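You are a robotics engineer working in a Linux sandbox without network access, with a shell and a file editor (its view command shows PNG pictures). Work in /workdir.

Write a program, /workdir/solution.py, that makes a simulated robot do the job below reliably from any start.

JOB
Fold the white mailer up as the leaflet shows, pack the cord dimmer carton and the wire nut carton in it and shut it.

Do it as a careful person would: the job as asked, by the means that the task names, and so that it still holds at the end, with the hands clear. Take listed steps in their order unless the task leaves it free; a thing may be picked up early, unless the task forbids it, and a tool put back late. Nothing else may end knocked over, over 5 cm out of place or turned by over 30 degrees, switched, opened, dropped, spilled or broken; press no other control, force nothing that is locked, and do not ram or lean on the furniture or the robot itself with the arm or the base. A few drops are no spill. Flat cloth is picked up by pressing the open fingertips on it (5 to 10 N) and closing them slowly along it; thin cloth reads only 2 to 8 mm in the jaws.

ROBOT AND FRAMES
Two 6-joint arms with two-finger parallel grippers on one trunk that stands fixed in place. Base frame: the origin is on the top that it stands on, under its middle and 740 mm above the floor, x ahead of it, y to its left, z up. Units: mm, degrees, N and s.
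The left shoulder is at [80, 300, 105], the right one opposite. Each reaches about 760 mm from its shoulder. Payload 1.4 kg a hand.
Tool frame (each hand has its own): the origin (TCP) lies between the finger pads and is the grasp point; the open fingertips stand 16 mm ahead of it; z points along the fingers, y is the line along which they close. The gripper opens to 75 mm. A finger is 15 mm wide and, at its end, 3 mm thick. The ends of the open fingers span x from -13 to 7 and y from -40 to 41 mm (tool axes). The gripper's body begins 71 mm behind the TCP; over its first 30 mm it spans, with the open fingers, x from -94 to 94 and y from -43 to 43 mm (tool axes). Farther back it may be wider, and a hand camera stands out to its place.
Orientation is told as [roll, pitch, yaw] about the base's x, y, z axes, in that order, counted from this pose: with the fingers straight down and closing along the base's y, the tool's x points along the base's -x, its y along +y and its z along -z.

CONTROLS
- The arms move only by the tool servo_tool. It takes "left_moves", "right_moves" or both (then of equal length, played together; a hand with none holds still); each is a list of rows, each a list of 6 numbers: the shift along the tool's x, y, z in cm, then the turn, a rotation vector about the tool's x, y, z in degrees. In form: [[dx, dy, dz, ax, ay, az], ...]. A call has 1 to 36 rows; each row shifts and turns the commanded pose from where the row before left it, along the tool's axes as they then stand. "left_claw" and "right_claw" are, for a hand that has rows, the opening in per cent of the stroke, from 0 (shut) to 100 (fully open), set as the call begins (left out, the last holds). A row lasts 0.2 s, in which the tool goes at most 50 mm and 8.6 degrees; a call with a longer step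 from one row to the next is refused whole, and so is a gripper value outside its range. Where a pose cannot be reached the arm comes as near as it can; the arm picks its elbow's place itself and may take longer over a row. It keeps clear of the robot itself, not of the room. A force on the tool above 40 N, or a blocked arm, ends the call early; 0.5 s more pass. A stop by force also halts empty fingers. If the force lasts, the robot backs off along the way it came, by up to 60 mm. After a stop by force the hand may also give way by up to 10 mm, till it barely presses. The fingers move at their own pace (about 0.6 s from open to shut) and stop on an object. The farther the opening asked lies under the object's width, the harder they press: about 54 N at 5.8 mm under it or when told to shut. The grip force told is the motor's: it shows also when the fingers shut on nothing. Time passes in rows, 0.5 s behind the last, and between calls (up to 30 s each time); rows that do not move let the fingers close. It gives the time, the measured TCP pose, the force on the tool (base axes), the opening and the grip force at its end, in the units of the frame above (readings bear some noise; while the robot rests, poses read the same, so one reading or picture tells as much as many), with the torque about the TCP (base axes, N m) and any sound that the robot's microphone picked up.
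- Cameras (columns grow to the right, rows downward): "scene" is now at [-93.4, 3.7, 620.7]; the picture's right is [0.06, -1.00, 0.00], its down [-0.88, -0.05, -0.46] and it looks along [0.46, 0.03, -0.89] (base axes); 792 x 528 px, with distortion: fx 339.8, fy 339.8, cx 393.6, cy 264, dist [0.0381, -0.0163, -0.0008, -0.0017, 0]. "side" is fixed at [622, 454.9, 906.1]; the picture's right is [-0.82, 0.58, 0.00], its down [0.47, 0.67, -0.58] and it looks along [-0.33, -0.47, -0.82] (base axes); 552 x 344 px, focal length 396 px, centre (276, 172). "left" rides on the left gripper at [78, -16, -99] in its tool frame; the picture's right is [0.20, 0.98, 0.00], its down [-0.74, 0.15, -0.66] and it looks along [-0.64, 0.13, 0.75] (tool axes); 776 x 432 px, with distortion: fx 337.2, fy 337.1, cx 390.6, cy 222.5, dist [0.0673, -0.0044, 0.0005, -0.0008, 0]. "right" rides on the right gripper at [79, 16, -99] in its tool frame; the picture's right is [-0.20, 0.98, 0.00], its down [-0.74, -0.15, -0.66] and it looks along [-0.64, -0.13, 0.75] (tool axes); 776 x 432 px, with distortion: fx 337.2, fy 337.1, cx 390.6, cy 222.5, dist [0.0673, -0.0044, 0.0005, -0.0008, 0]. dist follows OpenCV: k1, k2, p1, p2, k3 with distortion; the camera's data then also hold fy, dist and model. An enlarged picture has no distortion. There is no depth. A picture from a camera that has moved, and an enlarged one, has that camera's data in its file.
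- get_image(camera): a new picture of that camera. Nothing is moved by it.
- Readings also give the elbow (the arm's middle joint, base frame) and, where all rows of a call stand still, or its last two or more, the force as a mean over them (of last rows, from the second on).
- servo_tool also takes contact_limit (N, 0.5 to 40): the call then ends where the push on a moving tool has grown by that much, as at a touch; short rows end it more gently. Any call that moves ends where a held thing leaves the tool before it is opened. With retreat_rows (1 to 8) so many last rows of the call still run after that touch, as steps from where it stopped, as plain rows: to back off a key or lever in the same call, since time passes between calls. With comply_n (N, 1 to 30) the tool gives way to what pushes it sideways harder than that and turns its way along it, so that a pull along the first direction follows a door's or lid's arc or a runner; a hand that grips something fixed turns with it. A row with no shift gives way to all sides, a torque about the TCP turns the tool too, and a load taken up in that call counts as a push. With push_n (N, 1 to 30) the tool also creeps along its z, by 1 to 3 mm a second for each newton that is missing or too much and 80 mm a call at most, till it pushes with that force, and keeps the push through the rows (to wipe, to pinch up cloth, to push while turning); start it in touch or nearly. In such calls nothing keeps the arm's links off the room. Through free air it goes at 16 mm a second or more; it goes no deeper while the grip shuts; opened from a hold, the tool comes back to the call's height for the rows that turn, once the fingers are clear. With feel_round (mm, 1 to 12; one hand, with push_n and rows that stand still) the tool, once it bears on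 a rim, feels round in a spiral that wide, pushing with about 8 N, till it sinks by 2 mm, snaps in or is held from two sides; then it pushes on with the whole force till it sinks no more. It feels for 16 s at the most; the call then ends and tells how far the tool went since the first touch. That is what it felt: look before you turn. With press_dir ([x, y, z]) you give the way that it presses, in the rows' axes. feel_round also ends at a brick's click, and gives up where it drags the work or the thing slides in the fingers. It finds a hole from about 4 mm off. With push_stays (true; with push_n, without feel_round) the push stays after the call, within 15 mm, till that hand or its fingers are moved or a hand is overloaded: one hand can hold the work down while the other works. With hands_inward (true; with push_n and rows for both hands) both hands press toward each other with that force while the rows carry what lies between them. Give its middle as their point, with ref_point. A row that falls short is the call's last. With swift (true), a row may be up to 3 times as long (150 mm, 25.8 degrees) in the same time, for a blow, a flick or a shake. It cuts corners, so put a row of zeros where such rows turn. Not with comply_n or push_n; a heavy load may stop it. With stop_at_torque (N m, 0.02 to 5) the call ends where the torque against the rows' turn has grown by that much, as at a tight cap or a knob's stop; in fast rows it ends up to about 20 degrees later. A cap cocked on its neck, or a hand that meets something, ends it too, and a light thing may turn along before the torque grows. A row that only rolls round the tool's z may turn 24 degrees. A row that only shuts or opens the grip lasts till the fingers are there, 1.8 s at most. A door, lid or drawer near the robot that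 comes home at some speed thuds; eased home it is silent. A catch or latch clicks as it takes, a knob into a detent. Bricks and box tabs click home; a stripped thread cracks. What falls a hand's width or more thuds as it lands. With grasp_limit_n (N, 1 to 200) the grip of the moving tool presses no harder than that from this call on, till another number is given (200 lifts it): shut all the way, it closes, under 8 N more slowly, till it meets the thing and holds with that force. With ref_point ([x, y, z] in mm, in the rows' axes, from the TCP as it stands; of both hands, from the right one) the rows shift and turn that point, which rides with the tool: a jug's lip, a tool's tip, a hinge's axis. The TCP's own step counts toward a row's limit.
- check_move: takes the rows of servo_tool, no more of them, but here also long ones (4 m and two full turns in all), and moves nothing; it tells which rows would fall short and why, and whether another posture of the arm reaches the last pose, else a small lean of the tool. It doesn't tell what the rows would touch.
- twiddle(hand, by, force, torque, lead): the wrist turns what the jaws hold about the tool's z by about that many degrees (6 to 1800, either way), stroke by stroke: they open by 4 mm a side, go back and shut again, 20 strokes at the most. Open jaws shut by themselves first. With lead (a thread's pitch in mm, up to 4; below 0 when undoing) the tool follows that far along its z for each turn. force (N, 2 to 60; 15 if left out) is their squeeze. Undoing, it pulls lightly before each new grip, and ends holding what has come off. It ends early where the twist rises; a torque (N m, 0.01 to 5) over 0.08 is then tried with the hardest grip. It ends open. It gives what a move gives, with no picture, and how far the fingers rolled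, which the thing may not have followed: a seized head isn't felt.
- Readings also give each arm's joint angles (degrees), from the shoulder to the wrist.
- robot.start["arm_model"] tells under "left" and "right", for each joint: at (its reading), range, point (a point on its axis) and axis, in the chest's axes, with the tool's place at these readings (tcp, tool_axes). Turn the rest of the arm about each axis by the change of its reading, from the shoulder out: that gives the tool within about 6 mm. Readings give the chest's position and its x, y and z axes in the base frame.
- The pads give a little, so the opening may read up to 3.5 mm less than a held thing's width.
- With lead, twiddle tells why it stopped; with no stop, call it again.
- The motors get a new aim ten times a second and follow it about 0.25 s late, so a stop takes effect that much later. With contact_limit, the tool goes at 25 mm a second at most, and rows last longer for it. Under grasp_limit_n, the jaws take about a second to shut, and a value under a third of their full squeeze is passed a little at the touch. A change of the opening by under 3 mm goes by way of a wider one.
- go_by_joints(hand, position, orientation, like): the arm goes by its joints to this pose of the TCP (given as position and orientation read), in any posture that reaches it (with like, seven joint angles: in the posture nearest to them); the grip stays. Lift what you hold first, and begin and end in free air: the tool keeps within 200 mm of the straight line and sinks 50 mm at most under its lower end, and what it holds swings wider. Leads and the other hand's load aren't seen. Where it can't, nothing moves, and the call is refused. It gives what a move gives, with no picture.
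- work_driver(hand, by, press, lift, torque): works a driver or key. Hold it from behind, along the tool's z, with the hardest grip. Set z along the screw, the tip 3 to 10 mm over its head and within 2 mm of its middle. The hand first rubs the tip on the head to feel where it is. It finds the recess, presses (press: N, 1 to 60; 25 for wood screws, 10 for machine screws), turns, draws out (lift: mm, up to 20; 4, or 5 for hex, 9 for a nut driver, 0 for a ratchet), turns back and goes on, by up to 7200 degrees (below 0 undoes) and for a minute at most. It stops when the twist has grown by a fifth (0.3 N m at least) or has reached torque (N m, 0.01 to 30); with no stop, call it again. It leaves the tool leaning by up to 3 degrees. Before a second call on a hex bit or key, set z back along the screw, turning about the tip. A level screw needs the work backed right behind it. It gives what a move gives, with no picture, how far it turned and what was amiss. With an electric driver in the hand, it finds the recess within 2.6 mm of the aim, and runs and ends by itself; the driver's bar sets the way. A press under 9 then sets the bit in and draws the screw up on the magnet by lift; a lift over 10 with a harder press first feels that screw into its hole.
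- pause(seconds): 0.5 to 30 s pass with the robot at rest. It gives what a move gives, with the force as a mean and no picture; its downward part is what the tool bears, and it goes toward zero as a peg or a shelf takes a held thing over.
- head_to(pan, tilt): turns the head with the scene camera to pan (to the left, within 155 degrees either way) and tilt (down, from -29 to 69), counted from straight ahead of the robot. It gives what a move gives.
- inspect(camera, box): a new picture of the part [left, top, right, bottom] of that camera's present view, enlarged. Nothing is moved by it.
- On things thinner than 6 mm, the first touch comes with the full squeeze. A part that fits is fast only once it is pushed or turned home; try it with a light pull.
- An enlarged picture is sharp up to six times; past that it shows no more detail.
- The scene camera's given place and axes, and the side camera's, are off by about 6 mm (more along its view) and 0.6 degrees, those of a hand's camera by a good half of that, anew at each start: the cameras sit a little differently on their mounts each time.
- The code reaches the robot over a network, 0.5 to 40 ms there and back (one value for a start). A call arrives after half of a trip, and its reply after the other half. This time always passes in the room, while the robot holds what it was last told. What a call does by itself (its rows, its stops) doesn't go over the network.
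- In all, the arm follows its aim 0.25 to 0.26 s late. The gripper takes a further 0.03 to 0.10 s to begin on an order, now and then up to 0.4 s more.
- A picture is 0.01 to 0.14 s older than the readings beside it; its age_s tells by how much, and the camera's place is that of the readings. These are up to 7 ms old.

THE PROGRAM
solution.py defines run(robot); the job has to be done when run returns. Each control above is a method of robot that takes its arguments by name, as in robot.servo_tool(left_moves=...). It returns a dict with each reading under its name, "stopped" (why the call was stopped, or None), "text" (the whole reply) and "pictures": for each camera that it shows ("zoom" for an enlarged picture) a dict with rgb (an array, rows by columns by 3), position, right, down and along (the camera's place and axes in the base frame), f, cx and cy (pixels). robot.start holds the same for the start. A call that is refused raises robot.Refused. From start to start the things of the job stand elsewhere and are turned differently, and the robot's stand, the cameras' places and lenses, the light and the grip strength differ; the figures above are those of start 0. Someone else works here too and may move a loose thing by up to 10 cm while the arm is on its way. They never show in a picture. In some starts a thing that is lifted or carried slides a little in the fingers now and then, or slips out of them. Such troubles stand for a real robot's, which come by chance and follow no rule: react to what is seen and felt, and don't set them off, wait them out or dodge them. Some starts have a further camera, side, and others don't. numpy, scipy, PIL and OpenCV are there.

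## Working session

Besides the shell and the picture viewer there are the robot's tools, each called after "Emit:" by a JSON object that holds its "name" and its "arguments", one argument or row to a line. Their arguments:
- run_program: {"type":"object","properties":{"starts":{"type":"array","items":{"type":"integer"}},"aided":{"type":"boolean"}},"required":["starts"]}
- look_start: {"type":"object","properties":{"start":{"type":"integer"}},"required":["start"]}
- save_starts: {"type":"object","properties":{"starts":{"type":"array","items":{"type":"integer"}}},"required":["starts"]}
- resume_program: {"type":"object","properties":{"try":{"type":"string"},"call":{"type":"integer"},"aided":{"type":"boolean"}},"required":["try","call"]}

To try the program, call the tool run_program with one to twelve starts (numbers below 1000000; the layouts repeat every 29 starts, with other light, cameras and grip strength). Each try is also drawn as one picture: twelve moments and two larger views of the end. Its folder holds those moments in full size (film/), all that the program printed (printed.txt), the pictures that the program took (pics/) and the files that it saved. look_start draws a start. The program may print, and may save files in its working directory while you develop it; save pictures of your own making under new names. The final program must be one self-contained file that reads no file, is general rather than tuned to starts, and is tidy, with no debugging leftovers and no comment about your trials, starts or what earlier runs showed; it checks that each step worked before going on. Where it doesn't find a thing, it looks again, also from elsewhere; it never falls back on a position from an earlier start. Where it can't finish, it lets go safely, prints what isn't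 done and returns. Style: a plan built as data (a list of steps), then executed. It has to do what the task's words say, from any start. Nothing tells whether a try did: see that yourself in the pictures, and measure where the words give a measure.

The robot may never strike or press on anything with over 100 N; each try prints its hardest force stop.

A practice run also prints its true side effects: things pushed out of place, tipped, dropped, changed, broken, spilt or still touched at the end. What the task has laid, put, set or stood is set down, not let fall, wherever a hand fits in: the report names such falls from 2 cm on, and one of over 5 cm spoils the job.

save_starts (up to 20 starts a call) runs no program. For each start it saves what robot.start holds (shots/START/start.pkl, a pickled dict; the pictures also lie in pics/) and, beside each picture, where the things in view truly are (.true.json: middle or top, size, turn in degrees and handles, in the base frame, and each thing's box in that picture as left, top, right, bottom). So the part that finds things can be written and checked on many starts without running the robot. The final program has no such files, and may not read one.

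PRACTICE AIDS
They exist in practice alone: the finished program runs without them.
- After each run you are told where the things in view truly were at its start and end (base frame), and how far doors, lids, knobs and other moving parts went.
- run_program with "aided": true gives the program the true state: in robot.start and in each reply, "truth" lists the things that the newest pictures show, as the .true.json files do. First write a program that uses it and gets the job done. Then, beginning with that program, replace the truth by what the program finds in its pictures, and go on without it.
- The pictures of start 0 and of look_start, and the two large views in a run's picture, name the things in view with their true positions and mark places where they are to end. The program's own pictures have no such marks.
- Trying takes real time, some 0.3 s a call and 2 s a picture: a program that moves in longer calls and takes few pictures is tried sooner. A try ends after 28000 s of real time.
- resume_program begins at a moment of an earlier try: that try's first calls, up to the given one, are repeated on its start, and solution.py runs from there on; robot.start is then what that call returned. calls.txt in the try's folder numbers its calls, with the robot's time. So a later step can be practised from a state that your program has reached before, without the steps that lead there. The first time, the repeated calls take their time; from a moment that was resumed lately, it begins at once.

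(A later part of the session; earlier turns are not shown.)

```bash
cd /workdir; wc src/*.py; cat dev/sum.sh; dev/sum.sh 071 | head -60
```

```text
  239  1334  9113 src/a_geom.py
  157   880  7036 src/b_rig.py
   52   320  2458 src/c_card.py
  250  1948 14244 src/d_see.py
   82   614  4641 src/e_cal.py
  165  1031  8869 src/f_job.py
  189  1210  9402 src/g_ready.py
  256  1494 11822 src/h_fold.py
  141   830  6618 src/i_shut.py
   64   430  3393 src/j_plan.py
 1595 10091 77596 total
#!/bin/bash
# dev/sum.sh RUN : short summary of each start
for d in /workdir/runs/$1_start*; do echo "== $(basename $d) $(grep -c STEP $d/log.txt) steps"; grep -E "SAY|EXC|MOVED|stopped in|out of reach|thud" $d/log.txt | cut -c1-170 | head -${2:-12}; done
== 071_start32 1 steps
  EXC Stuck('the mailer does not lie where both hands can work on it') 
  SAY Stopped: the mailer does not lie where both hands can work on it.
== 071_start35 24 steps
   MOVED wire nut carton [231.0, -83.0, 9.0] [255.0, -321.0, 9.0] -180.0 0
   MOVED cord dimmer carton [197.0, 613.0, 9.0] [256.0, 251.0, 34.0] -89.0 1
   MOVED cord dimmer carton [256.0, 251.0, 34.0] [256.0, 192.0, 9.0] -90.0 0
   TEXT stopped in row 10 (left hand): the held thing left the tool; the commanded pose is now the measured one
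  SAY pack the cord dimmer carton: stopped in row 10 (left hand): the held thing left the tool; the commanded pose is now the measured one; trying again
   MOVED cord dimmer carton [255.0, 192.0, 9.0] [256.0, 255.0, 32.0] -90.0 0
   MOVED cord dimmer carton [256.0, 255.0, 32.0] [264.0, 7.0, 52.0] -90.0 0
   MOVED cord dimmer carton [264.0, 7.0, 52.0] [265.0, 5.0, 12.0] -90.0 0
   MOVED wire nut carton [255.0, -320.0, 9.0] [255.0, -249.0, 34.0] -91.0 1
   MOVED wire nut carton [255.0, -249.0, 34.0] [266.0, 1.0, 54.0] -91.0 0
   MOVED wire nut carton [266.0, 1.0, 54.0] [266.0, 0.0, 30.0] -91.0 0
  SAY The mailer is folded, packed and shut.
== 071_start36 24 steps
   MOVED cord dimmer carton [128.0, 428.0, 9.0] [140.0, 444.0, 9.0] 164.0 0
   MOVED wire nut carton [296.0, -189.0, 9.0] [298.0, -328.0, 9.0] 0.0 0
  SAY roll the left side wall in: the tab did not click into its slot; trying again
   MOVED cord dimmer carton [141.0, 445.0, 9.0] [268.0, 241.0, 34.0] 90.0 1
   MOVED cord dimmer carton [268.0, 241.0, 34.0] [275.0, -8.0, 56.0] 90.0 0
   MOVED cord dimmer carton [275.0, -8.0, 56.0] [276.0, -7.0, 14.0] 90.0 0
   MOVED wire nut carton [298.0, -330.0, 9.0] [265.0, -256.0, 34.0] 89.0 0
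   MOVED wire nut carton [265.0, -256.0, 34.0] [277.0, -4.0, 56.0] 90.0 0
   MOVED wire nut carton [277.0, -4.0, 56.0] [278.0, -4.0, 31.0] 90.0 0
   MOVED cord dimmer carton [279.0, -6.0, 12.0] [291.0, -10.0, 12.0] 87.0 0
   MOVED wire nut carton [281.0, -3.0, 30.0] [294.0, -8.0, 30.0] 87.0 0
  SAY shut the lid: the lid stands at only 47 degrees; trying again
== 071_start38 24 steps
   MOVED wire nut carton [138.0, -177.0, 9.0] [190.0, -330.0, 9.0] 45.0 1
   MOVED cord dimmer carton [123.0, 517.0, 9.0] [248.0, 243.0, 35.0] -91.0 1
   MOVED cord dimmer carton [248.0, 243.0, 35.0] [245.0, 177.0, 9.0] -91.0 0
   TEXT stopped in row 11 (left hand): the held thing left the tool; the commanded pose is now the measured one
  SAY pack the cord dimmer carton: stopped in row 11 (left hand): the held thing left the tool; the commanded pose is now the measured one; trying again
   MOVED cord dimmer carton [242.0, 177.0, 9.0] [245.0, 245.0, 35.0] -90.0 0
   MOVED cord dimmer carton [245.0, 245.0, 35.0] [252.0, -3.0, 54.0] -90.0 0
   MOVED cord dimmer carton [252.0, -3.0, 54.0] [253.0, -2.0, 12.0] -90.0 0
   MOVED wire nut carton [191.0, -331.0, 9.0] [244.0, -255.0, 33.0] 89.0 0
   MOVED wire nut carton [244.0, -255.0, 33.0] [256.0, -5.0, 56.0] 89.0 0
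   MOVED wire nut carton [256.0, -5.0, 56.0] [256.0, -6.0, 31.0] 89.0 0
   MOVED cord dimmer carton [254.0, 0.0, 12.0] [251.0, 29.0, 12.0] -86.0 0
== 071_start41 24 steps
   MOVED wire nut carton [15.0, -128.0, 9.0] [2.0, -127.0, 9.0] 137.0 0
   MOVED wire nut carton [2.0, -127.0, 9.0] [223.0, -301.0, 9.0] -51.0 0
   TEXT stopped in row 3 (right hand): the force on the tool passed its limit at 40 N (the readings are from after the stop); the commanded pose is now the measured one
   TEXT stopped in row 1 (left hand): the force on the tool passed its limit at 40 N (the readings are from after the stop); the commanded pose is now the measured one
   MOVED cord dimmer carton [249.0, 598.0, 9.0] [277.0, 247.0, 35.0] 91.0 0
   MOVED cord dimmer carton [277.0, 247.0, 35.0] [286.0, -3.0, 56.0] 91.0 0
   MOVED cord dimmer carton [286.0, -3.0, 56.0] [287.0, -4.0, 13.0] 91.0 0
   MOVED wire nut carton [223.0, -301.0, 9.0] [278.0, -254.0, 34.0] 90.0 0
   MOVED wire nut carton [278.0, -254.0, 34.0] [286.0, -3.0, 57.0] 90.0 1
   MOVED wire nut carton [286.0, -3.0, 57.0] [286.0, -3.0, 32.0] 90.0 1
  SAY The mailer is folded, packed and shut.
== 071_start46 24 steps
   MOVED wire nut carton [69.0, -135.0, 9.0] [207.0, -312.0, 9.0] 90.0 1
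   MOVED cord dimmer carton [162.0, 518.0, 9.0] [200.0, 498.0, 9.0] 175.0 0
   TEXT stopped in row 9 (left hand): the held thing left the tool; the commanded pose is now the measured one
  SAY pack the cord dimmer carton: stopped in row 9 (left hand): the held thing left the tool; the commanded pose is now the measured one; trying again
   MOVED cord dimmer carton [200.0, 498.0, 9.0] [277.0, 249.0, 37.0] 89.0 1
```

```bash
cd /workdir; cat src/i_shut.py src/j_plan.py
```

```text
# ---------------------------------------------------------------- packing

def packed(job, name):
    """Whether the carton's colour is seen in the box."""
    colour, (length, width, height), under = CARTONS[name]
    view, inside = job.close_view(), apply(job.box, block(range(-46, 47), range(-76, 77), [under + height]))
    return sample(view.tinted(colour), view.project(inside)[None]).sum() > 0.3 * length * width


def pack(job, name):
    """Carries a carton low over the table, lifts it over the side wall and sets it down inside."""
    if packed(job, name):
        return
    hand, _ = take(job, name, job.find_carton(name))
    height = CARTONS[name].level
    inside, over, beside, low = (job.on(hand, tool(point, Y)) for point in (
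        (-2, 0, height + 5), (-12, 0, 87), (-12, 250, 87), (-12, 250, 30)))
    lifted = raised(job.goal(hand), 25)
    ways = [job.arm[hand].along(lifted, low, bulge) for bulge in (0, 40)]
    job.play({hand: [lifted] + max(ways, key=lambda way: min(5, *map(job.arm[hand].room, way)))}, carrying=True)
    try:
        job.confirm()
        job.go(hand, beside, over, raised(inside, 45 - height), carrying=True)
        job.go(hand, raised(inside, -1), mm=12, carrying=True)
    except Trouble:
        if job.width(hand) > 30:
            job.go(hand, *([over, beside] if gap(job.now(hand), low)[0] > 80 else []), low, raised(low, -26))
        raise
    job.grip(hand, job.width(hand) + 6)
    job.go(hand, raised(inside, 45 - height), over, beside)
    job.park()
    job.look()
    if not packed(job, name):
        raise Trouble('the %s is not seen in the box' % name)


# ---------------------------------------------------------------- the lid

@contextmanager
def wall_held(job, hand, approach, width):
    """Holds the box down by a side wall with the other hand, while this one begins at `approach`."""
    def at(y, z):
        return job.on(other, placed((0, y, z), leaning(90, 35, 180), (1.5, 1.5, 16)))

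    other = OTHER[hand]
    job.reach({other: at(111, 95), hand: approach}, {other: 0, hand: width})
    job.confirm()
    job.go(other, at(86, 70), at(86, 66))
    job.go(other, job.arm[other].loaded(at(86, 66), -24 * Z))
    yield
    job.go(other, at(86, 66), at(111, 95))


def crease_wings(job):
    """Folds both wings as far as a pinch allows, each hand holding the lid for the other."""
    def wing(hand, angle):
        F = panel('left wing', {'back': job.angles['back'], 'left wing': angle})
        return job.on(hand, F @ pointing((-172.5, -105, 1.5), toward(237), toward(327)))

    first = {h: wing(h, job.angles[h + ' wing']) for h in SIDE}
    job.reach({h: backed(T, 45) for h, T in first.items()}, dict.fromkeys(SIDE, 36))
    job.confirm()
    job.go_both(first)
    job.play({h: [T] * 3 for h, T in first.items()}, dict.fromkeys(SIDE, 0))
    job.play({h: [wing(h, a) for a in np.linspace(job.angles[h + ' wing'], 45, 8)] for h in SIDE})
    for hand in SIDE:
        job.play({hand: [wing(hand, a) for a in np.linspace(52, 107, 9)]})
        job.wait(6)
        job.play({hand: [wing(hand, a) for a in np.linspace(100, 45, 9)]})
    job.go_both({h: wing(h, 52) for h in SIDE})
    job.play({h: [wing(h, 52)] * 2 for h in SIDE}, dict.fromkeys(SIDE, 30))
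    job.go_both({h: backed(wing(h, 52), 50) for h in SIDE})


def squeeze_wing(job, hand):
    """Squeezes a wing flat against the lid for a moment, so that it springs back to square."""
    def astride(y):
        return job.on(hand, panel('back', job.angles) @ pointing((-172.5, -y, 1.5), toward(252), toward(342)))

    with wall_held(job, hand, astride(135), 75):
        job.go(hand, astride(50), mm=10)
        job.grip(hand, 0)
        job.go(hand, astride(135), width=min(job.width(hand) + 17, 75), mm=10)


def bend_flap(job, back, side, knots):
    """Pinches the flap from the side and leads it through these angles of the lid and the flap."""
    def at(lid, flap):
        F = panel('flap', {'back': job.angles['back'], 'lid': lid, 'flap': flap})
        return job.on('left', F @ pointing((-245.6, -48, 1.5), toward(back), toward(side)))

    first = at(job.angles['lid'], job.angles['flap'])
    with wall_held(job, 'left', backed(first, 50), 44):
        job.go('left', first)
        pinch(job, 'left', 'flap')
        job.go('left', *[at(*knot) for knot in knots], deg=6)
        release(job, 'left', 30, 50)


def fold_flap(job):
    """Bends the lid's crease once and folds the flap only so far that it stays springy and holds the lid."""
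    bend_flap(job, 240, 330, ((15, 3), (30, 8), (28, 28), (18, 50), (8, 70), (3, 85), (5, 60), (9, 42)))


# The lid's angle, the flap's angle and the tool's lean, with the back wall drawn against its stop.
CURL = ((6, 50, 27), (14, 66, 22), (23, 86, 20), (32, 101, 17), (41, 109, 17))
TUCK = ((48, 112, 17), (55, 110, 17), (62, 105, 17))
DRAWN = 91


def shut_lid(job):
    """Draws the lid down by its flap, tucks the flap in behind the front wall and presses the lid home."""
    def on_flap(lid, flap, tilt, back=DRAWN, along=38, off=0):
        F = panel('flap', {'back': back, 'lid': lid, 'flap': flap})
        return job.on('left', placed(apply(F, (-213.6 - along, -35, -off)), leaning(180, tilt, 90), (1, -25, 16)))

    def on_lid(lid, tilt, width=62):
        F = panel('lid', {'back': DRAWN, 'lid': lid})
        return job.on('left', placed(apply(F, (-168.5, -35, 0)), leaning(180, tilt, 90), (1, width / 2, 16)))

    if job.angles['lid'] > 35:
        bend_flap(job, 268, 178, ((35, 45), (15, 55), (-5, 70), (12, 58), (30, 48)))
        job.park()
        job.look({'lid': 32, 'flap': 46})
    now = job.angles['lid'], job.angles['flap']
    behind, touch = on_flap(*now, 35, job.angles['back'], 42, 16), on_flap(*now, 32, job.angles['back'], 40)
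    curl = [touch] + [on_flap(*knot) for knot in CURL]
    with wall_held(job, 'left', pose(-100 * job.box[:3, 1]) @ behind, 50):
        job.go('left', behind, touch)
        if job.steer({'left': [T for A, B in zip(curl, curl[1:]) for T in line(A, B, 6)]}, rows=3) > 4:
            raise Trouble('the lid catches')
        lead = pose(0.9 * (job.goal('left') - curl[-1])[:3, 3])
        job.go('left', *[lead @ on_flap(lid, flap + job.angles['front'] - 86, tilt) for lid, flap, tilt in TUCK], mm=8)
        job.go('left', on_lid(72, 12, 50), on_lid(79, 6, 50), mm=6)
        job.go('left', on_lid(90, -5), width=62, mm=6)
        job.go('left', job.arm['left'].loaded(on_lid(90, -5), -8 * Z, (1, 31, 16)))
        job.wait(10)
        job.go('left', on_lid(90, -5), raised(on_lid(90, -5), 25), mm=5)
        job.go('left', raised(on_lid(90, 10), 60))


# ---------------------------------------------------------------- the plan

# `creases` tells for each crease that the step changes its expected angle and the least one that will do.
Step = namedtuple('Step', 'what action arguments creases', defaults=((), {}))
PLAN = [
    Step('find the flat mailer', find_blank),
    Step('check the arms against the cameras', calibrate, (5,)),
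    Step('survey the table', survey),
    *[Step('make room by the ' + name, clear_away, (name,)) for name in CARTONS],
    Step('draw the blank between the hands', draw_blank),
    Step('check the arms at the place of work', calibrate, (12,)),
    Step('break the crease of the front wall', break_front_edge, (), {'front': (5, 2)}),
    Step('raise the front wall and the back wall', raise_walls, (), {'front': (67, 50), 'back': (67, 55)}),
    Step('turn the box round', turn_box, (), {'front': (67, 50), 'back': (67, 55)}),
    Step('stand the front wall upright', stand_front_wall, (),
         {'front': (89, 83), 'left front ear': (-20, -45), 'right front ear': (-20, -45)}),
    *[Step('fold the %s %s ear in' % (hand, wall), action, (hand,), {'%s %s ear' % (hand, wall): (87, 81)})
      for hand in SIDE for wall, action in (('back', fold_back_ear), ('front', fold_front_ear))],
    *[Step('roll the %s side wall in' % hand, roll_side, (hand,),
           {'back': (84, 78), hand + ' outer': (90, 82), hand + ' top': (91, 75), hand + ' inner': (88, 75)}) for hand in SIDE],
    *[Step('pack the ' + name, pack, (name,)) for name in CARTONS],
    Step('crease the wings of the lid', crease_wings, (), {'left wing': (60, 45), 'right wing': (60, 45)}),
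    *[Step('fold the %s wing square' % hand, squeeze_wing, (hand,), {hand + ' wing': (92, 85)}) for hand in SIDE],
    Step('fold the flap', fold_flap, (), {'lid': (5, -5), 'flap': (40, 25)}),
    Step('shut the lid', shut_lid, (), {'back': (91, 80), 'lid': (91, 84), 'flap': (88, 60)})]
ATTEMPTS = 3


def perform(job, step):
    """Does one step and sees that it worked; after a trouble it lets go, looks again and begins it anew."""
    expected = {crease: angle for crease, (angle, _) in step.creases.items()}
    for attempt in range(1, ATTEMPTS + 1):
        try:
            if job.angles['front'] > 78 and job.angles['lid'] < 20 and not at_home(job) and step.action is not turn_box:
                turn_box(job)
                job.park()
                job.look()
            step.action(job, *step.arguments)
            if step.creases:
                job.park()
                job.look(expected)
            for crease, (_, least) in step.creases.items():
                if job.angles[crease] < least:
                    raise Trouble('the %s stands at only %.0f degrees' % (crease, job.angles[crease]))
            return
        except (Trouble, job.robot.Refused) as trouble:
            job.withdraw()
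            if attempt == ATTEMPTS:
                raise Stuck(trouble)
            print('%s: %s; trying again' % (step.what, trouble))
            job.look(expected)


def run(robot):
    job = Job(robot)
    for number, step in enumerate(PLAN):
        try:
            perform(job, step)
        except (Stuck, Trouble, robot.Refused) as trouble:
            print('Stopped: %s.\nNot done: %s.' % (trouble, '; '.join(s.what for s in PLAN[number:])))
            return
    print('The mailer is folded, packed and shut.')
```

```bash
cd /workdir; cat src/a_geom.py src/b_rig.py src/c_card.py
```

```text
import itertools
import re
from collections import Counter, namedtuple
from contextlib import contextmanager
from functools import cached_property

import cv2
import numpy as np
from scipy.optimize import least_squares
from scipy.spatial import ConvexHull
from scipy.spatial.distance import cdist
from scipy.spatial.transform import Rotation


class Trouble(Exception):
    """A step did not go as it should."""


class Stuck(Exception):
    """The job cannot go on."""


# ---------------------------------------------------------------- poses

X, Y, Z = np.eye(3)


def unit(v):
    v = np.asarray(v, float)
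    return v / np.linalg.norm(v)


def pose(p=(0, 0, 0), R=np.eye(3)):
    T = np.eye(4)
    T[:3, :3], T[:3, 3] = R, p
    return T


def rot(axis, degrees):
    return cv2.Rodrigues(unit(axis) * np.radians(degrees))[0]


def turn(point, axis, degrees):
    """The turn about a line."""
    R = rot(axis, degrees)
    return pose(np.asarray(point, float) - R @ point, R)


def twist(x):
    return pose(x[:3], cv2.Rodrigues(np.radians(x[3:6]))[0])


def untwist(T):
    return np.r_[T[:3, 3], np.degrees(cv2.Rodrigues(T[:3, :3])[0][:, 0])]


def flat(x, y, yaw):
    return pose((x, y, 0), rot(Z, yaw))


def yaw_of(T):
    return np.degrees(np.arctan2(T[1, 0], T[0, 0]))


def inv(T):
    return pose(-T[:3, :3].T @ T[:3, 3], T[:3, :3].T)


def apply(T, points):
    return np.asarray(points, float) @ T[:3, :3].T + T[:3, 3]


def gap(A, B):
    """Millimetres and degrees between two poses."""
    d = untwist(inv(A) @ B)
    return np.linalg.norm(d[:3]), np.linalg.norm(d[3:])


def line(A, B, mm=30, deg=7):
    """Poses from A (left out) to B, at most mm and deg apart."""
    d, a = gap(A, B)
    n = max(1, int(np.ceil(max(d / mm, a / deg))))
    step = untwist(inv(A) @ B)
    return [A @ twist(step * (i + 1) / n) for i in range(n)]


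def raised(T, dz):
    return pose((0, 0, dz)) @ T


def block(x, y, z):
    return np.array(list(itertools.product(x, y, z)), float)


def distance(points, a, b):
    """How near the points come to the stretch from a to b."""
    points, way = points - a, np.subtract(b, a)
    return np.linalg.norm(points - np.outer(np.clip(points @ way / (way @ way), 0, 1), way), axis=1).min()


# ---------------------------------------------------------------- arm kinematics

SIDE = {'left': 1, 'right': -1}
OTHER = {'left': 'right', 'right': 'left'}
LOW = np.array([-148, -88, 2, -88, 2, -118.])
HIGH = np.array([173, 118, 175, 88, 178, 118.])
STIFFNESS = np.array([300, 400, 300, 14, 14, 8.5]) * 1000
SAG = np.array([0, 1.3, 0, 7, 5, 0]) / 1000
MAST = (0, 0, 0), (-160, 0, 540)
PLATE = np.array([35, 100, 3])
UPPER, FORE, FORE_BEND, WRIST, HAND_Z, HAND_X = 264.0, 252.25, 13.76, 74.0, 166.3, 44.0


def joints_for(hand, T):
    """The joint angles for a tool pose; the elbow's is below its range if the pose is too far."""
    s, R = SIDE[hand], T[:3, :3]
    wrist = T[:3, 3] - HAND_Z * R[:, 2] - HAND_X * R[:, 0] - [60, 300 * s, 105]
    swing = np.arctan2(wrist[1], wrist[0])
    out = np.array([np.cos(swing), np.sin(swing), 0])
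    across = np.array([-out[1], out[0], 0])
    pitch = (np.arctan2(R[:, 2] @ out, R[2, 2]) + np.pi / 4) % (2 * np.pi) - np.pi / 4
    r, z = wrist @ out - 20 - WRIST * np.sin(pitch), wrist[2] - WRIST * np.cos(pitch)
    c = (r * r + z * z - UPPER ** 2 - FORE ** 2) / (2 * UPPER * FORE)
    bend = np.arccos(np.clip(c, -1, 1))
    shoulder = np.arctan2(r, z) - np.arctan2(FORE * np.sin(bend), UPPER + FORE * np.cos(bend))
    elbow = bend + np.radians(FORE_BEND)
    back = np.sin(pitch) * Z - np.cos(pitch) * out
    roll = np.arctan2(R[:, 1] @ back, -R[:, 0] @ back)
    tilt = np.pi / 2 + s * np.arcsin(np.clip(R[:, 2] @ across, -1, 1))
    q = np.degrees([-s * swing, shoulder, elbow, pitch - shoulder - elbow, tilt, -s * roll])
    if abs(c) > 1:
        q[2] = -100
    return q


def links(hand, q):
    """The frames from the arm's foot to its tool."""
    s = SIDE[hand]
    frames = [pose((60, 300 * s, 105), rot(Z, -s * q[0]))]
    for p, axis, angle in (((20, 0, 0), Y, q[1]), ((0, 0, UPPER), Y, q[2] - FORE_BEND),
                           ((0, 0, FORE), Y, q[3] + FORE_BEND), ((0, 0, WRIST), X, -s * (q[4] - 90)),
                           ((0, 0, 0), Z, -s * q[5]), ((HAND_X, 0, HAND_Z), Z, 0)):
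        frames.append(frames[-1] @ pose(p, rot(axis, angle)))
    return frames


def sag(q):
    """How far the hand's weight bends each joint beyond its reading."""
    upper, fore, pitch, tilt = np.radians([q[1], q[1] + q[2] - FORE_BEND, q[1:4].sum(), q[4] - 90])
    wrist = (WRIST + 76 * np.cos(tilt)) * np.sin(pitch)
    reach = UPPER * np.sin(upper) + FORE * np.sin(fore) + wrist
    return SAG * [0, reach, 0, wrist, 76 * np.sin(tilt) * np.cos(pitch), 0]


def read_pose(reply, hand):
    R = Rotation.from_euler('xyz', reply[hand + '_orientation'], degrees=True).as_matrix()
    return pose(reply[hand + '_position'], R @ np.diag([-1., 1., -1.]))


def hand_parts(width):
    """The fingers, the gripper's body, the wrist and the camera as convex sets of points in the tool's frame."""
    outline = (7, 16, 2), (-4, 16, 2), (7, -60, 26), (-44, -59, 26), (-96, -58, 26)
    fingers = [np.array([(x, s * (width / 2 + y), z) for x, z, thick in outline for y in (0, thick)]) for s in (1, -1)]
    camera = np.array([(x, y, z) for x, z in ((0, -105), (62, -106), (86, -84), (107, -108), (81, -130)) for y in (-30, 30)])
    return fingers + [block((-96, -44, 7), (-45, 45), (-90, -62)), block((-75, -13), (-31, 31), (-195, -90)), camera]


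HAND = np.vstack(hand_parts(75))


class Arm:
    """One arm, with what its readings are off by: in the joints, at the foot and at the camera."""

    def __init__(self, hand):
        self.hand, self.foot = hand, np.array([60, 300 * SIDE[hand], 0])
        self.errors = np.zeros((3, 6))

    def joints(self, T):
        q = joints_for(self.hand, inv(twist(self.errors[1])) @ T) - self.errors[0]
        return q - sag(q - sag(q))

    def at(self, q):
        return twist(self.errors[1]) @ links(self.hand, q + sag(q) + self.errors[0])[-1]

    def margin(self, T):
        q = self.joints(T)
        return min((q - LOW).min(), (HIGH - q).min())

    def within(self, T):
        """T, or if it lies just beyond the joints' ranges, the nearest pose that does not."""
        if self.margin(T) > 0.5:
            return T
        near = self.at(least_squares(lambda q: untwist(inv(T) @ self.at(q)) * [3, 3, 3, 1, 1, 1],
                                     np.clip(self.joints(T), LOW + 1, HIGH - 1), bounds=(LOW + 0.5, HIGH - 0.5)).x)
        if np.greater(gap(T, near), (3, 8)).any():
            raise Trouble('a pose is out of the %s arm\'s reach' % self.hand)
        return near

    def room(self, T):
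        """The least of the joints' margin and the hand's distance from its own arm, its base plate and the mast."""
        q, points = self.joints(T), apply(T, HAND)
        frames = links(self.hand, q)
        shoulder, elbow = (F[:3, 3] for F in frames[1:3])
        motor = apply(frames[3], [(-75, 0, 74)])
        plate = np.linalg.norm(np.maximum(abs(points - self.foot) - PLATE, 0), axis=1).min()
        return min((q - LOW).min(), (HIGH - q).min(), distance(points, self.foot, self.foot + 125 * Z) - 66, plate - 10,
                   distance(points, shoulder, elbow) - 45, distance(points, *MAST) - 50, distance(motor, *MAST) - 85)

    def between(self, A, B):
        """Poses from A (left out) to B, joint by joint."""
        a, b = self.joints(A), self.joints(B)
        for n in itertools.count(max(1, int(abs(b - a).max() / 12))):
            path = [self.at(a + (b - a) * k / n) for k in range(n + 1)]
            if all(np.less(gap(P, Q), (42, 8)).all() for P, Q in zip(path, path[1:])):
                return path[1:]

    def along(self, A, B, bulge=0):
        """Poses from A (left out) to B that keep the hand's height and its lean, on a curve round the arm's foot."""
        path, (a, b) = self.between(A, B), (apply(T, TIP)[2] for T in (A, B))
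        shares = np.linspace(0, 1, len(path) + 1)[1:]
        return [pose(unit((T[:3, 3] - self.foot) * [1, 1, 0]) * bulge * np.sin(np.pi * share))
                @ raised(T, a + (b - a) * share - apply(T, TIP)[2]) for share, T in zip(shares, path)]

    def clearance(self, path):
        """How well the hand keeps clear of the table and the robot on this path; below zero it does not."""
        low = [apply(T, HAND)[:, 2].min() for T in path]
        return min(min(low) - min(low[0] - 6, low[-1] - 6, 30), min(map(self.room, path)) + 10)

    def true(self, reading):
        return self.at(joints_for(self.hand, reading))

    def reading(self, T):
        return links(self.hand, self.joints(T))[-1]

    def loaded(self, T, force, at=(1, 0, 16)):
        """Where to aim so that the soft joints rest at T while the tool's point `at` exerts this force."""
        q, point = self.joints(T), apply(T, at)
        slope = np.array([apply(self.at(q + 0.01 * e), at) - point for e in np.eye(6)]) / np.radians(0.01)
        return self.at(q + np.degrees(slope @ force / STIFFNESS))


# ---------------------------------------------------------------- driving the arms

TIP = (1, 0, 16)


class Rig:
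    """The robot, commanded in true poses."""

    def __init__(self, robot):
        self.robot, self.reply = robot, robot.start
        self.arm = {h: Arm(h) for h in SIDE}
        self.aim = {h: read_pose(self.reply, h) for h in SIDE}
        self.clicks = 0

    def now(self, hand):
        return self.arm[hand].true(read_pose(self.reply, hand))

    def goal(self, hand):
        return self.arm[hand].true(self.aim[hand])

    def width(self, hand):
        return self.reply[hand + '_width']

    def play(self, paths, widths=None, carrying=False, **options):
        """Runs one list of poses for each hand. Unless something is being carried, the move goes on
        where card leaves the fingers, and once after a stop by force."""
        rows, stops = {}, 0
        for hand, path in paths.items():
            aims = [self.aim[hand]] + [self.arm[hand].reading(self.arm[hand].within(T)) for T in path]
            rows[hand] = [T for A, B in zip(aims, aims[1:]) for T in line(A, B, 49, 8.55)]
        while any(rows.values()):
            count, call = min(36, max(len(r) for r in rows.values())), dict(options)
            for hand, aims in rows.items():
                rows[hand] = aims = aims + (aims[-1:] or [self.aim[hand]]) * (count - len(aims))
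                steps = [untwist(inv(A) @ B) for A, B in zip([self.aim[hand]] + aims, aims[:count])]
                call[hand + '_moves'] = (np.array(steps) * [.1, .1, .1, 1, 1, 1]).tolist()
                if widths and hand in widths:
                    call[hand + '_claw'] = float(np.clip(widths[hand] / 0.75, 0, 100))
            self.reply = self.robot.servo_tool(**call)
            options.pop('grasp_limit_n', None)
            stop, short = self.reply['stopped'], 'out of reach' in self.reply['text']
            if stop:
                rows = {hand: rows.get(hand, [self.aim[hand]] * count) for hand in SIDE}
            for hand, aims in rows.items():
                self.aim[hand] = read_pose(self.reply, hand) if stop or short else aims[count - 1]
            self.clicks += 'click' in self.reply['text']
            if short:
                raise Trouble('an arm fell short of its pose')
            if not stop:
                rows = {hand: aims[count:] for hand, aims in rows.items()}
                continue
            stops += 1
            if carrying or stops > (3 if 'left the tool' in stop else 1):
                raise Trouble(stop)
            row = re.search(r'row (\d+)', stop)
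            k = min(int(row[1]), count) - 1 if row else count - 1
            rows = {hand: line(self.aim[hand], aims[k], 10) + aims[k + 1:] for hand, aims in rows.items()}

    def go(self, hand, *poses, width=None, mm=30, deg=7, **options):
        """Moves one hand straight through the poses."""
        path = [self.goal(hand)]
        for T in poses:
            path += line(path[-1], T, mm, deg)
        self.play({hand: path[1:]}, None if width is None else {hand: width}, **options)

    def grip(self, hand, width, force=200, rows=3):
        self.play({hand: [self.goal(hand)] * rows}, {hand: width}, grasp_limit_n=force)

    def go_both(self, targets, widths=None, mm=30, deg=7):
        """Moves the hands straight to their poses, at the same time."""
        self.play({h: line(self.goal(h), T, mm, deg) for h, T in targets.items()}, widths)

    def travel(self, targets, widths=None):
        """Moves the hands through free air, joint by joint."""
        self.play({h: self.arm[h].between(self.goal(h), T) for h, T in targets.items()}, widths)

    def anchor(self, hand):
        """Tells the arm its aim outright, so that no error of the steps before stays in it."""
        T = self.aim[hand]
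        angles = Rotation.from_matrix(T[:3, :3] @ np.diag([-1., 1., -1.])).as_euler('xyz', degrees=True)
        self.reply = self.robot.go_by_joints(hand=hand, position=T[:3, 3].tolist(), orientation=angles.tolist(),
                                             like=np.ravel(self.reply[hand + '_joint angles']).tolist())

    def steer(self, paths, axes=(1, 1, 1), rows=4, rounds=3, most=30):
        """Follows the paths against a load: along `axes`, what the tips trail by is added to the aim."""
        lead = {h: np.zeros(3) for h in paths}
        count = max(len(p) for p in paths.values())
        for first in range(0, count + rounds * rows, rows):
            parts = {h: p[first:first + rows] or p[-1:] for h, p in paths.items()}
            self.play({h: [pose(lead[h]) @ T for T in part] for h, part in parts.items()})
            trail = {h: (apply(part[-1], TIP) - apply(self.now(h), TIP)) * axes for h, part in parts.items()}
            worst = max(np.linalg.norm(t) for t in trail.values())
            if first + rows >= count and worst < 1.2:
                break
            for hand in paths:
                lead[hand] += trail[hand]
                lead[hand] *= min(1, most / (np.linalg.norm(lead[hand]) + 1e-9))
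        return worst

    def wait(self, seconds):
        self.reply = self.robot.pause(seconds=seconds)


def tool(point, side, lean=(0, 0), at=TIP):
    """The tool pose that has its point `at` on `point`, its x toward `side`, and leans toward x and y."""
    z = -unit([np.tan(np.radians(lean[0])), np.tan(np.radians(lean[1])), 1])
    x = unit(np.asarray(side, float) - z * (z @ side))
    R = np.column_stack([x, np.cross(z, x), z])
    return pose(np.asarray(point, float) - R @ at, R)


def toward(azimuth):
    return np.array([np.cos(np.radians(azimuth)), np.sin(np.radians(azimuth)), 0])


def leaning(azimuth, tilt, spin):
    """The axes of a tool that stands with its x toward `spin` and is then leant toward `azimuth`."""
    return rot(toward(azimuth + 90), tilt) @ np.column_stack([toward(spin), toward(spin - 90), -Z])


def placed(point, R, at=TIP):
    return pose(np.asarray(point, float) - R @ at, R)


def pointing(point, back, side):
    """The tool with its tip on `point`, its wrist toward `back` and its x toward `side`."""
    z = -unit(back)
    x = unit(np.asarray(side, float) - z * (z @ side))
    return placed(point, np.column_stack([x, np.cross(z, x), z]))


def poking(point, normal, R):
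    """The shut tool with its tip against a face at `point`."""
    tip = np.array([(x, y, 16) for x in (-4, 7) for y in (-2, 2)]) @ R.T
    middle = tip.mean(0)
    return pose(point - middle + normal * ((middle - tip) @ normal).max(), R)


def backed(T, mm):
    return T @ pose((0, 0, -mm))


def sided(hand, T):
    """A pose of the left hand, or its mirror image for the right one."""
    mirror = np.diag([1., SIDE[hand], 1, 1])
    return mirror @ T @ mirror


def level(T):
    return flat(T[0, 3], T[1, 3], yaw_of(T))


def parked(hand, swung=0):
    """A pose in which the arm leaves the work in view; it can be swung outward about its foot."""
    return sided(hand, turn((60, 300, 0), Z, swung) @ placed((270, 300, 150), leaning(180, 30, 120)))


# ---------------------------------------------------------------- the mailer
# Its frame lies under the middle of its floor, x toward the front wall. Outlines are those of the flat blank.
# Left and right are as seen from before the front wall.

def both_halves(half):
    return half + [(x, -y) for x, y in reversed(half)]


def mailer_panels():
    """For each panel: its parent, a point on its crease, the crease's axis and its outline."""
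    panels = {
        'floor': (None, None, None, both_halves([(51.5, 88.3), (-51.5, 88.3)])),
        'front': ('floor', (51.5, 0), -Y, both_halves([(114.6, 85), (51.5, 85)])),
        'back': ('floor', (-51.5, 0), Y, both_halves([(-51.5, 85), (-114.5, 85)])),
        'lid': ('back', (-114.5, 0), Y, both_halves([(-114.5, 77), (-213.6, 77)])),
        'flap': ('lid', (-213.6, 0), Y, both_halves([(-213.6, 72.7), (-252, 72.7), (-266, 66.8), (-271.9, 53)]))}
    ear = [(112.8, 85), (111.3, 108.3), (97, 132.7), (54.5, 132.7), (54.5, 85)]
    for hand, s in SIDE.items():
        for name, parent, y, outline in (
                ('front ear', 'front', 85, ear),
                ('back ear', 'back', 85, [(-x, y) for x, y in reversed(ear)]),
                ('outer', 'floor', 88.3, [(53.4, 88.3), (53.4, 151.3), (-53.4, 151.3), (-53.4, 88.3)]),
                ('top', hand + ' outer', 151.3, [(49.4, 151.3), (49.4, 158), (-49.4, 158), (-49.4, 151.3)]),
                ('inner', hand + ' top', 158, [(49.4, 158), (46.3, 219.65), (-46.3, 219.65), (-49.4, 158)]),
                ('wing', 'lid', 77, [(-116.7, 77), (-121.5, 94), (-131.1, 108), (-144.3, 120.6), (-160, 131.1),
                                     (-189.2, 131.1), (-208.5, 77)])):
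            panels[hand + ' ' + name] = (parent, (0, -s * y), -s * X, [(a, -s * b) for a, b in outline])
    return panels


PANELS = mailer_panels()


def folded(angles):
    """For each panel, the pose that takes it from the flat blank to where these crease angles put it."""
    frames = {}
    for name, (parent, point, axis, _) in PANELS.items():
        frames[name] = frames[parent] if parent else np.eye(4)
        if angles.get(name):
            frames[name] = frames[name] @ turn((*point, 1.5), axis, angles[name])
    return frames


def placed_panels(box, angles):
    return box @ np.array(list(folded(angles).values()))


def lineage(name):
    """A panel and those that it hangs on."""
    return [name] + lineage(PANELS[name][0]) if name else []
```

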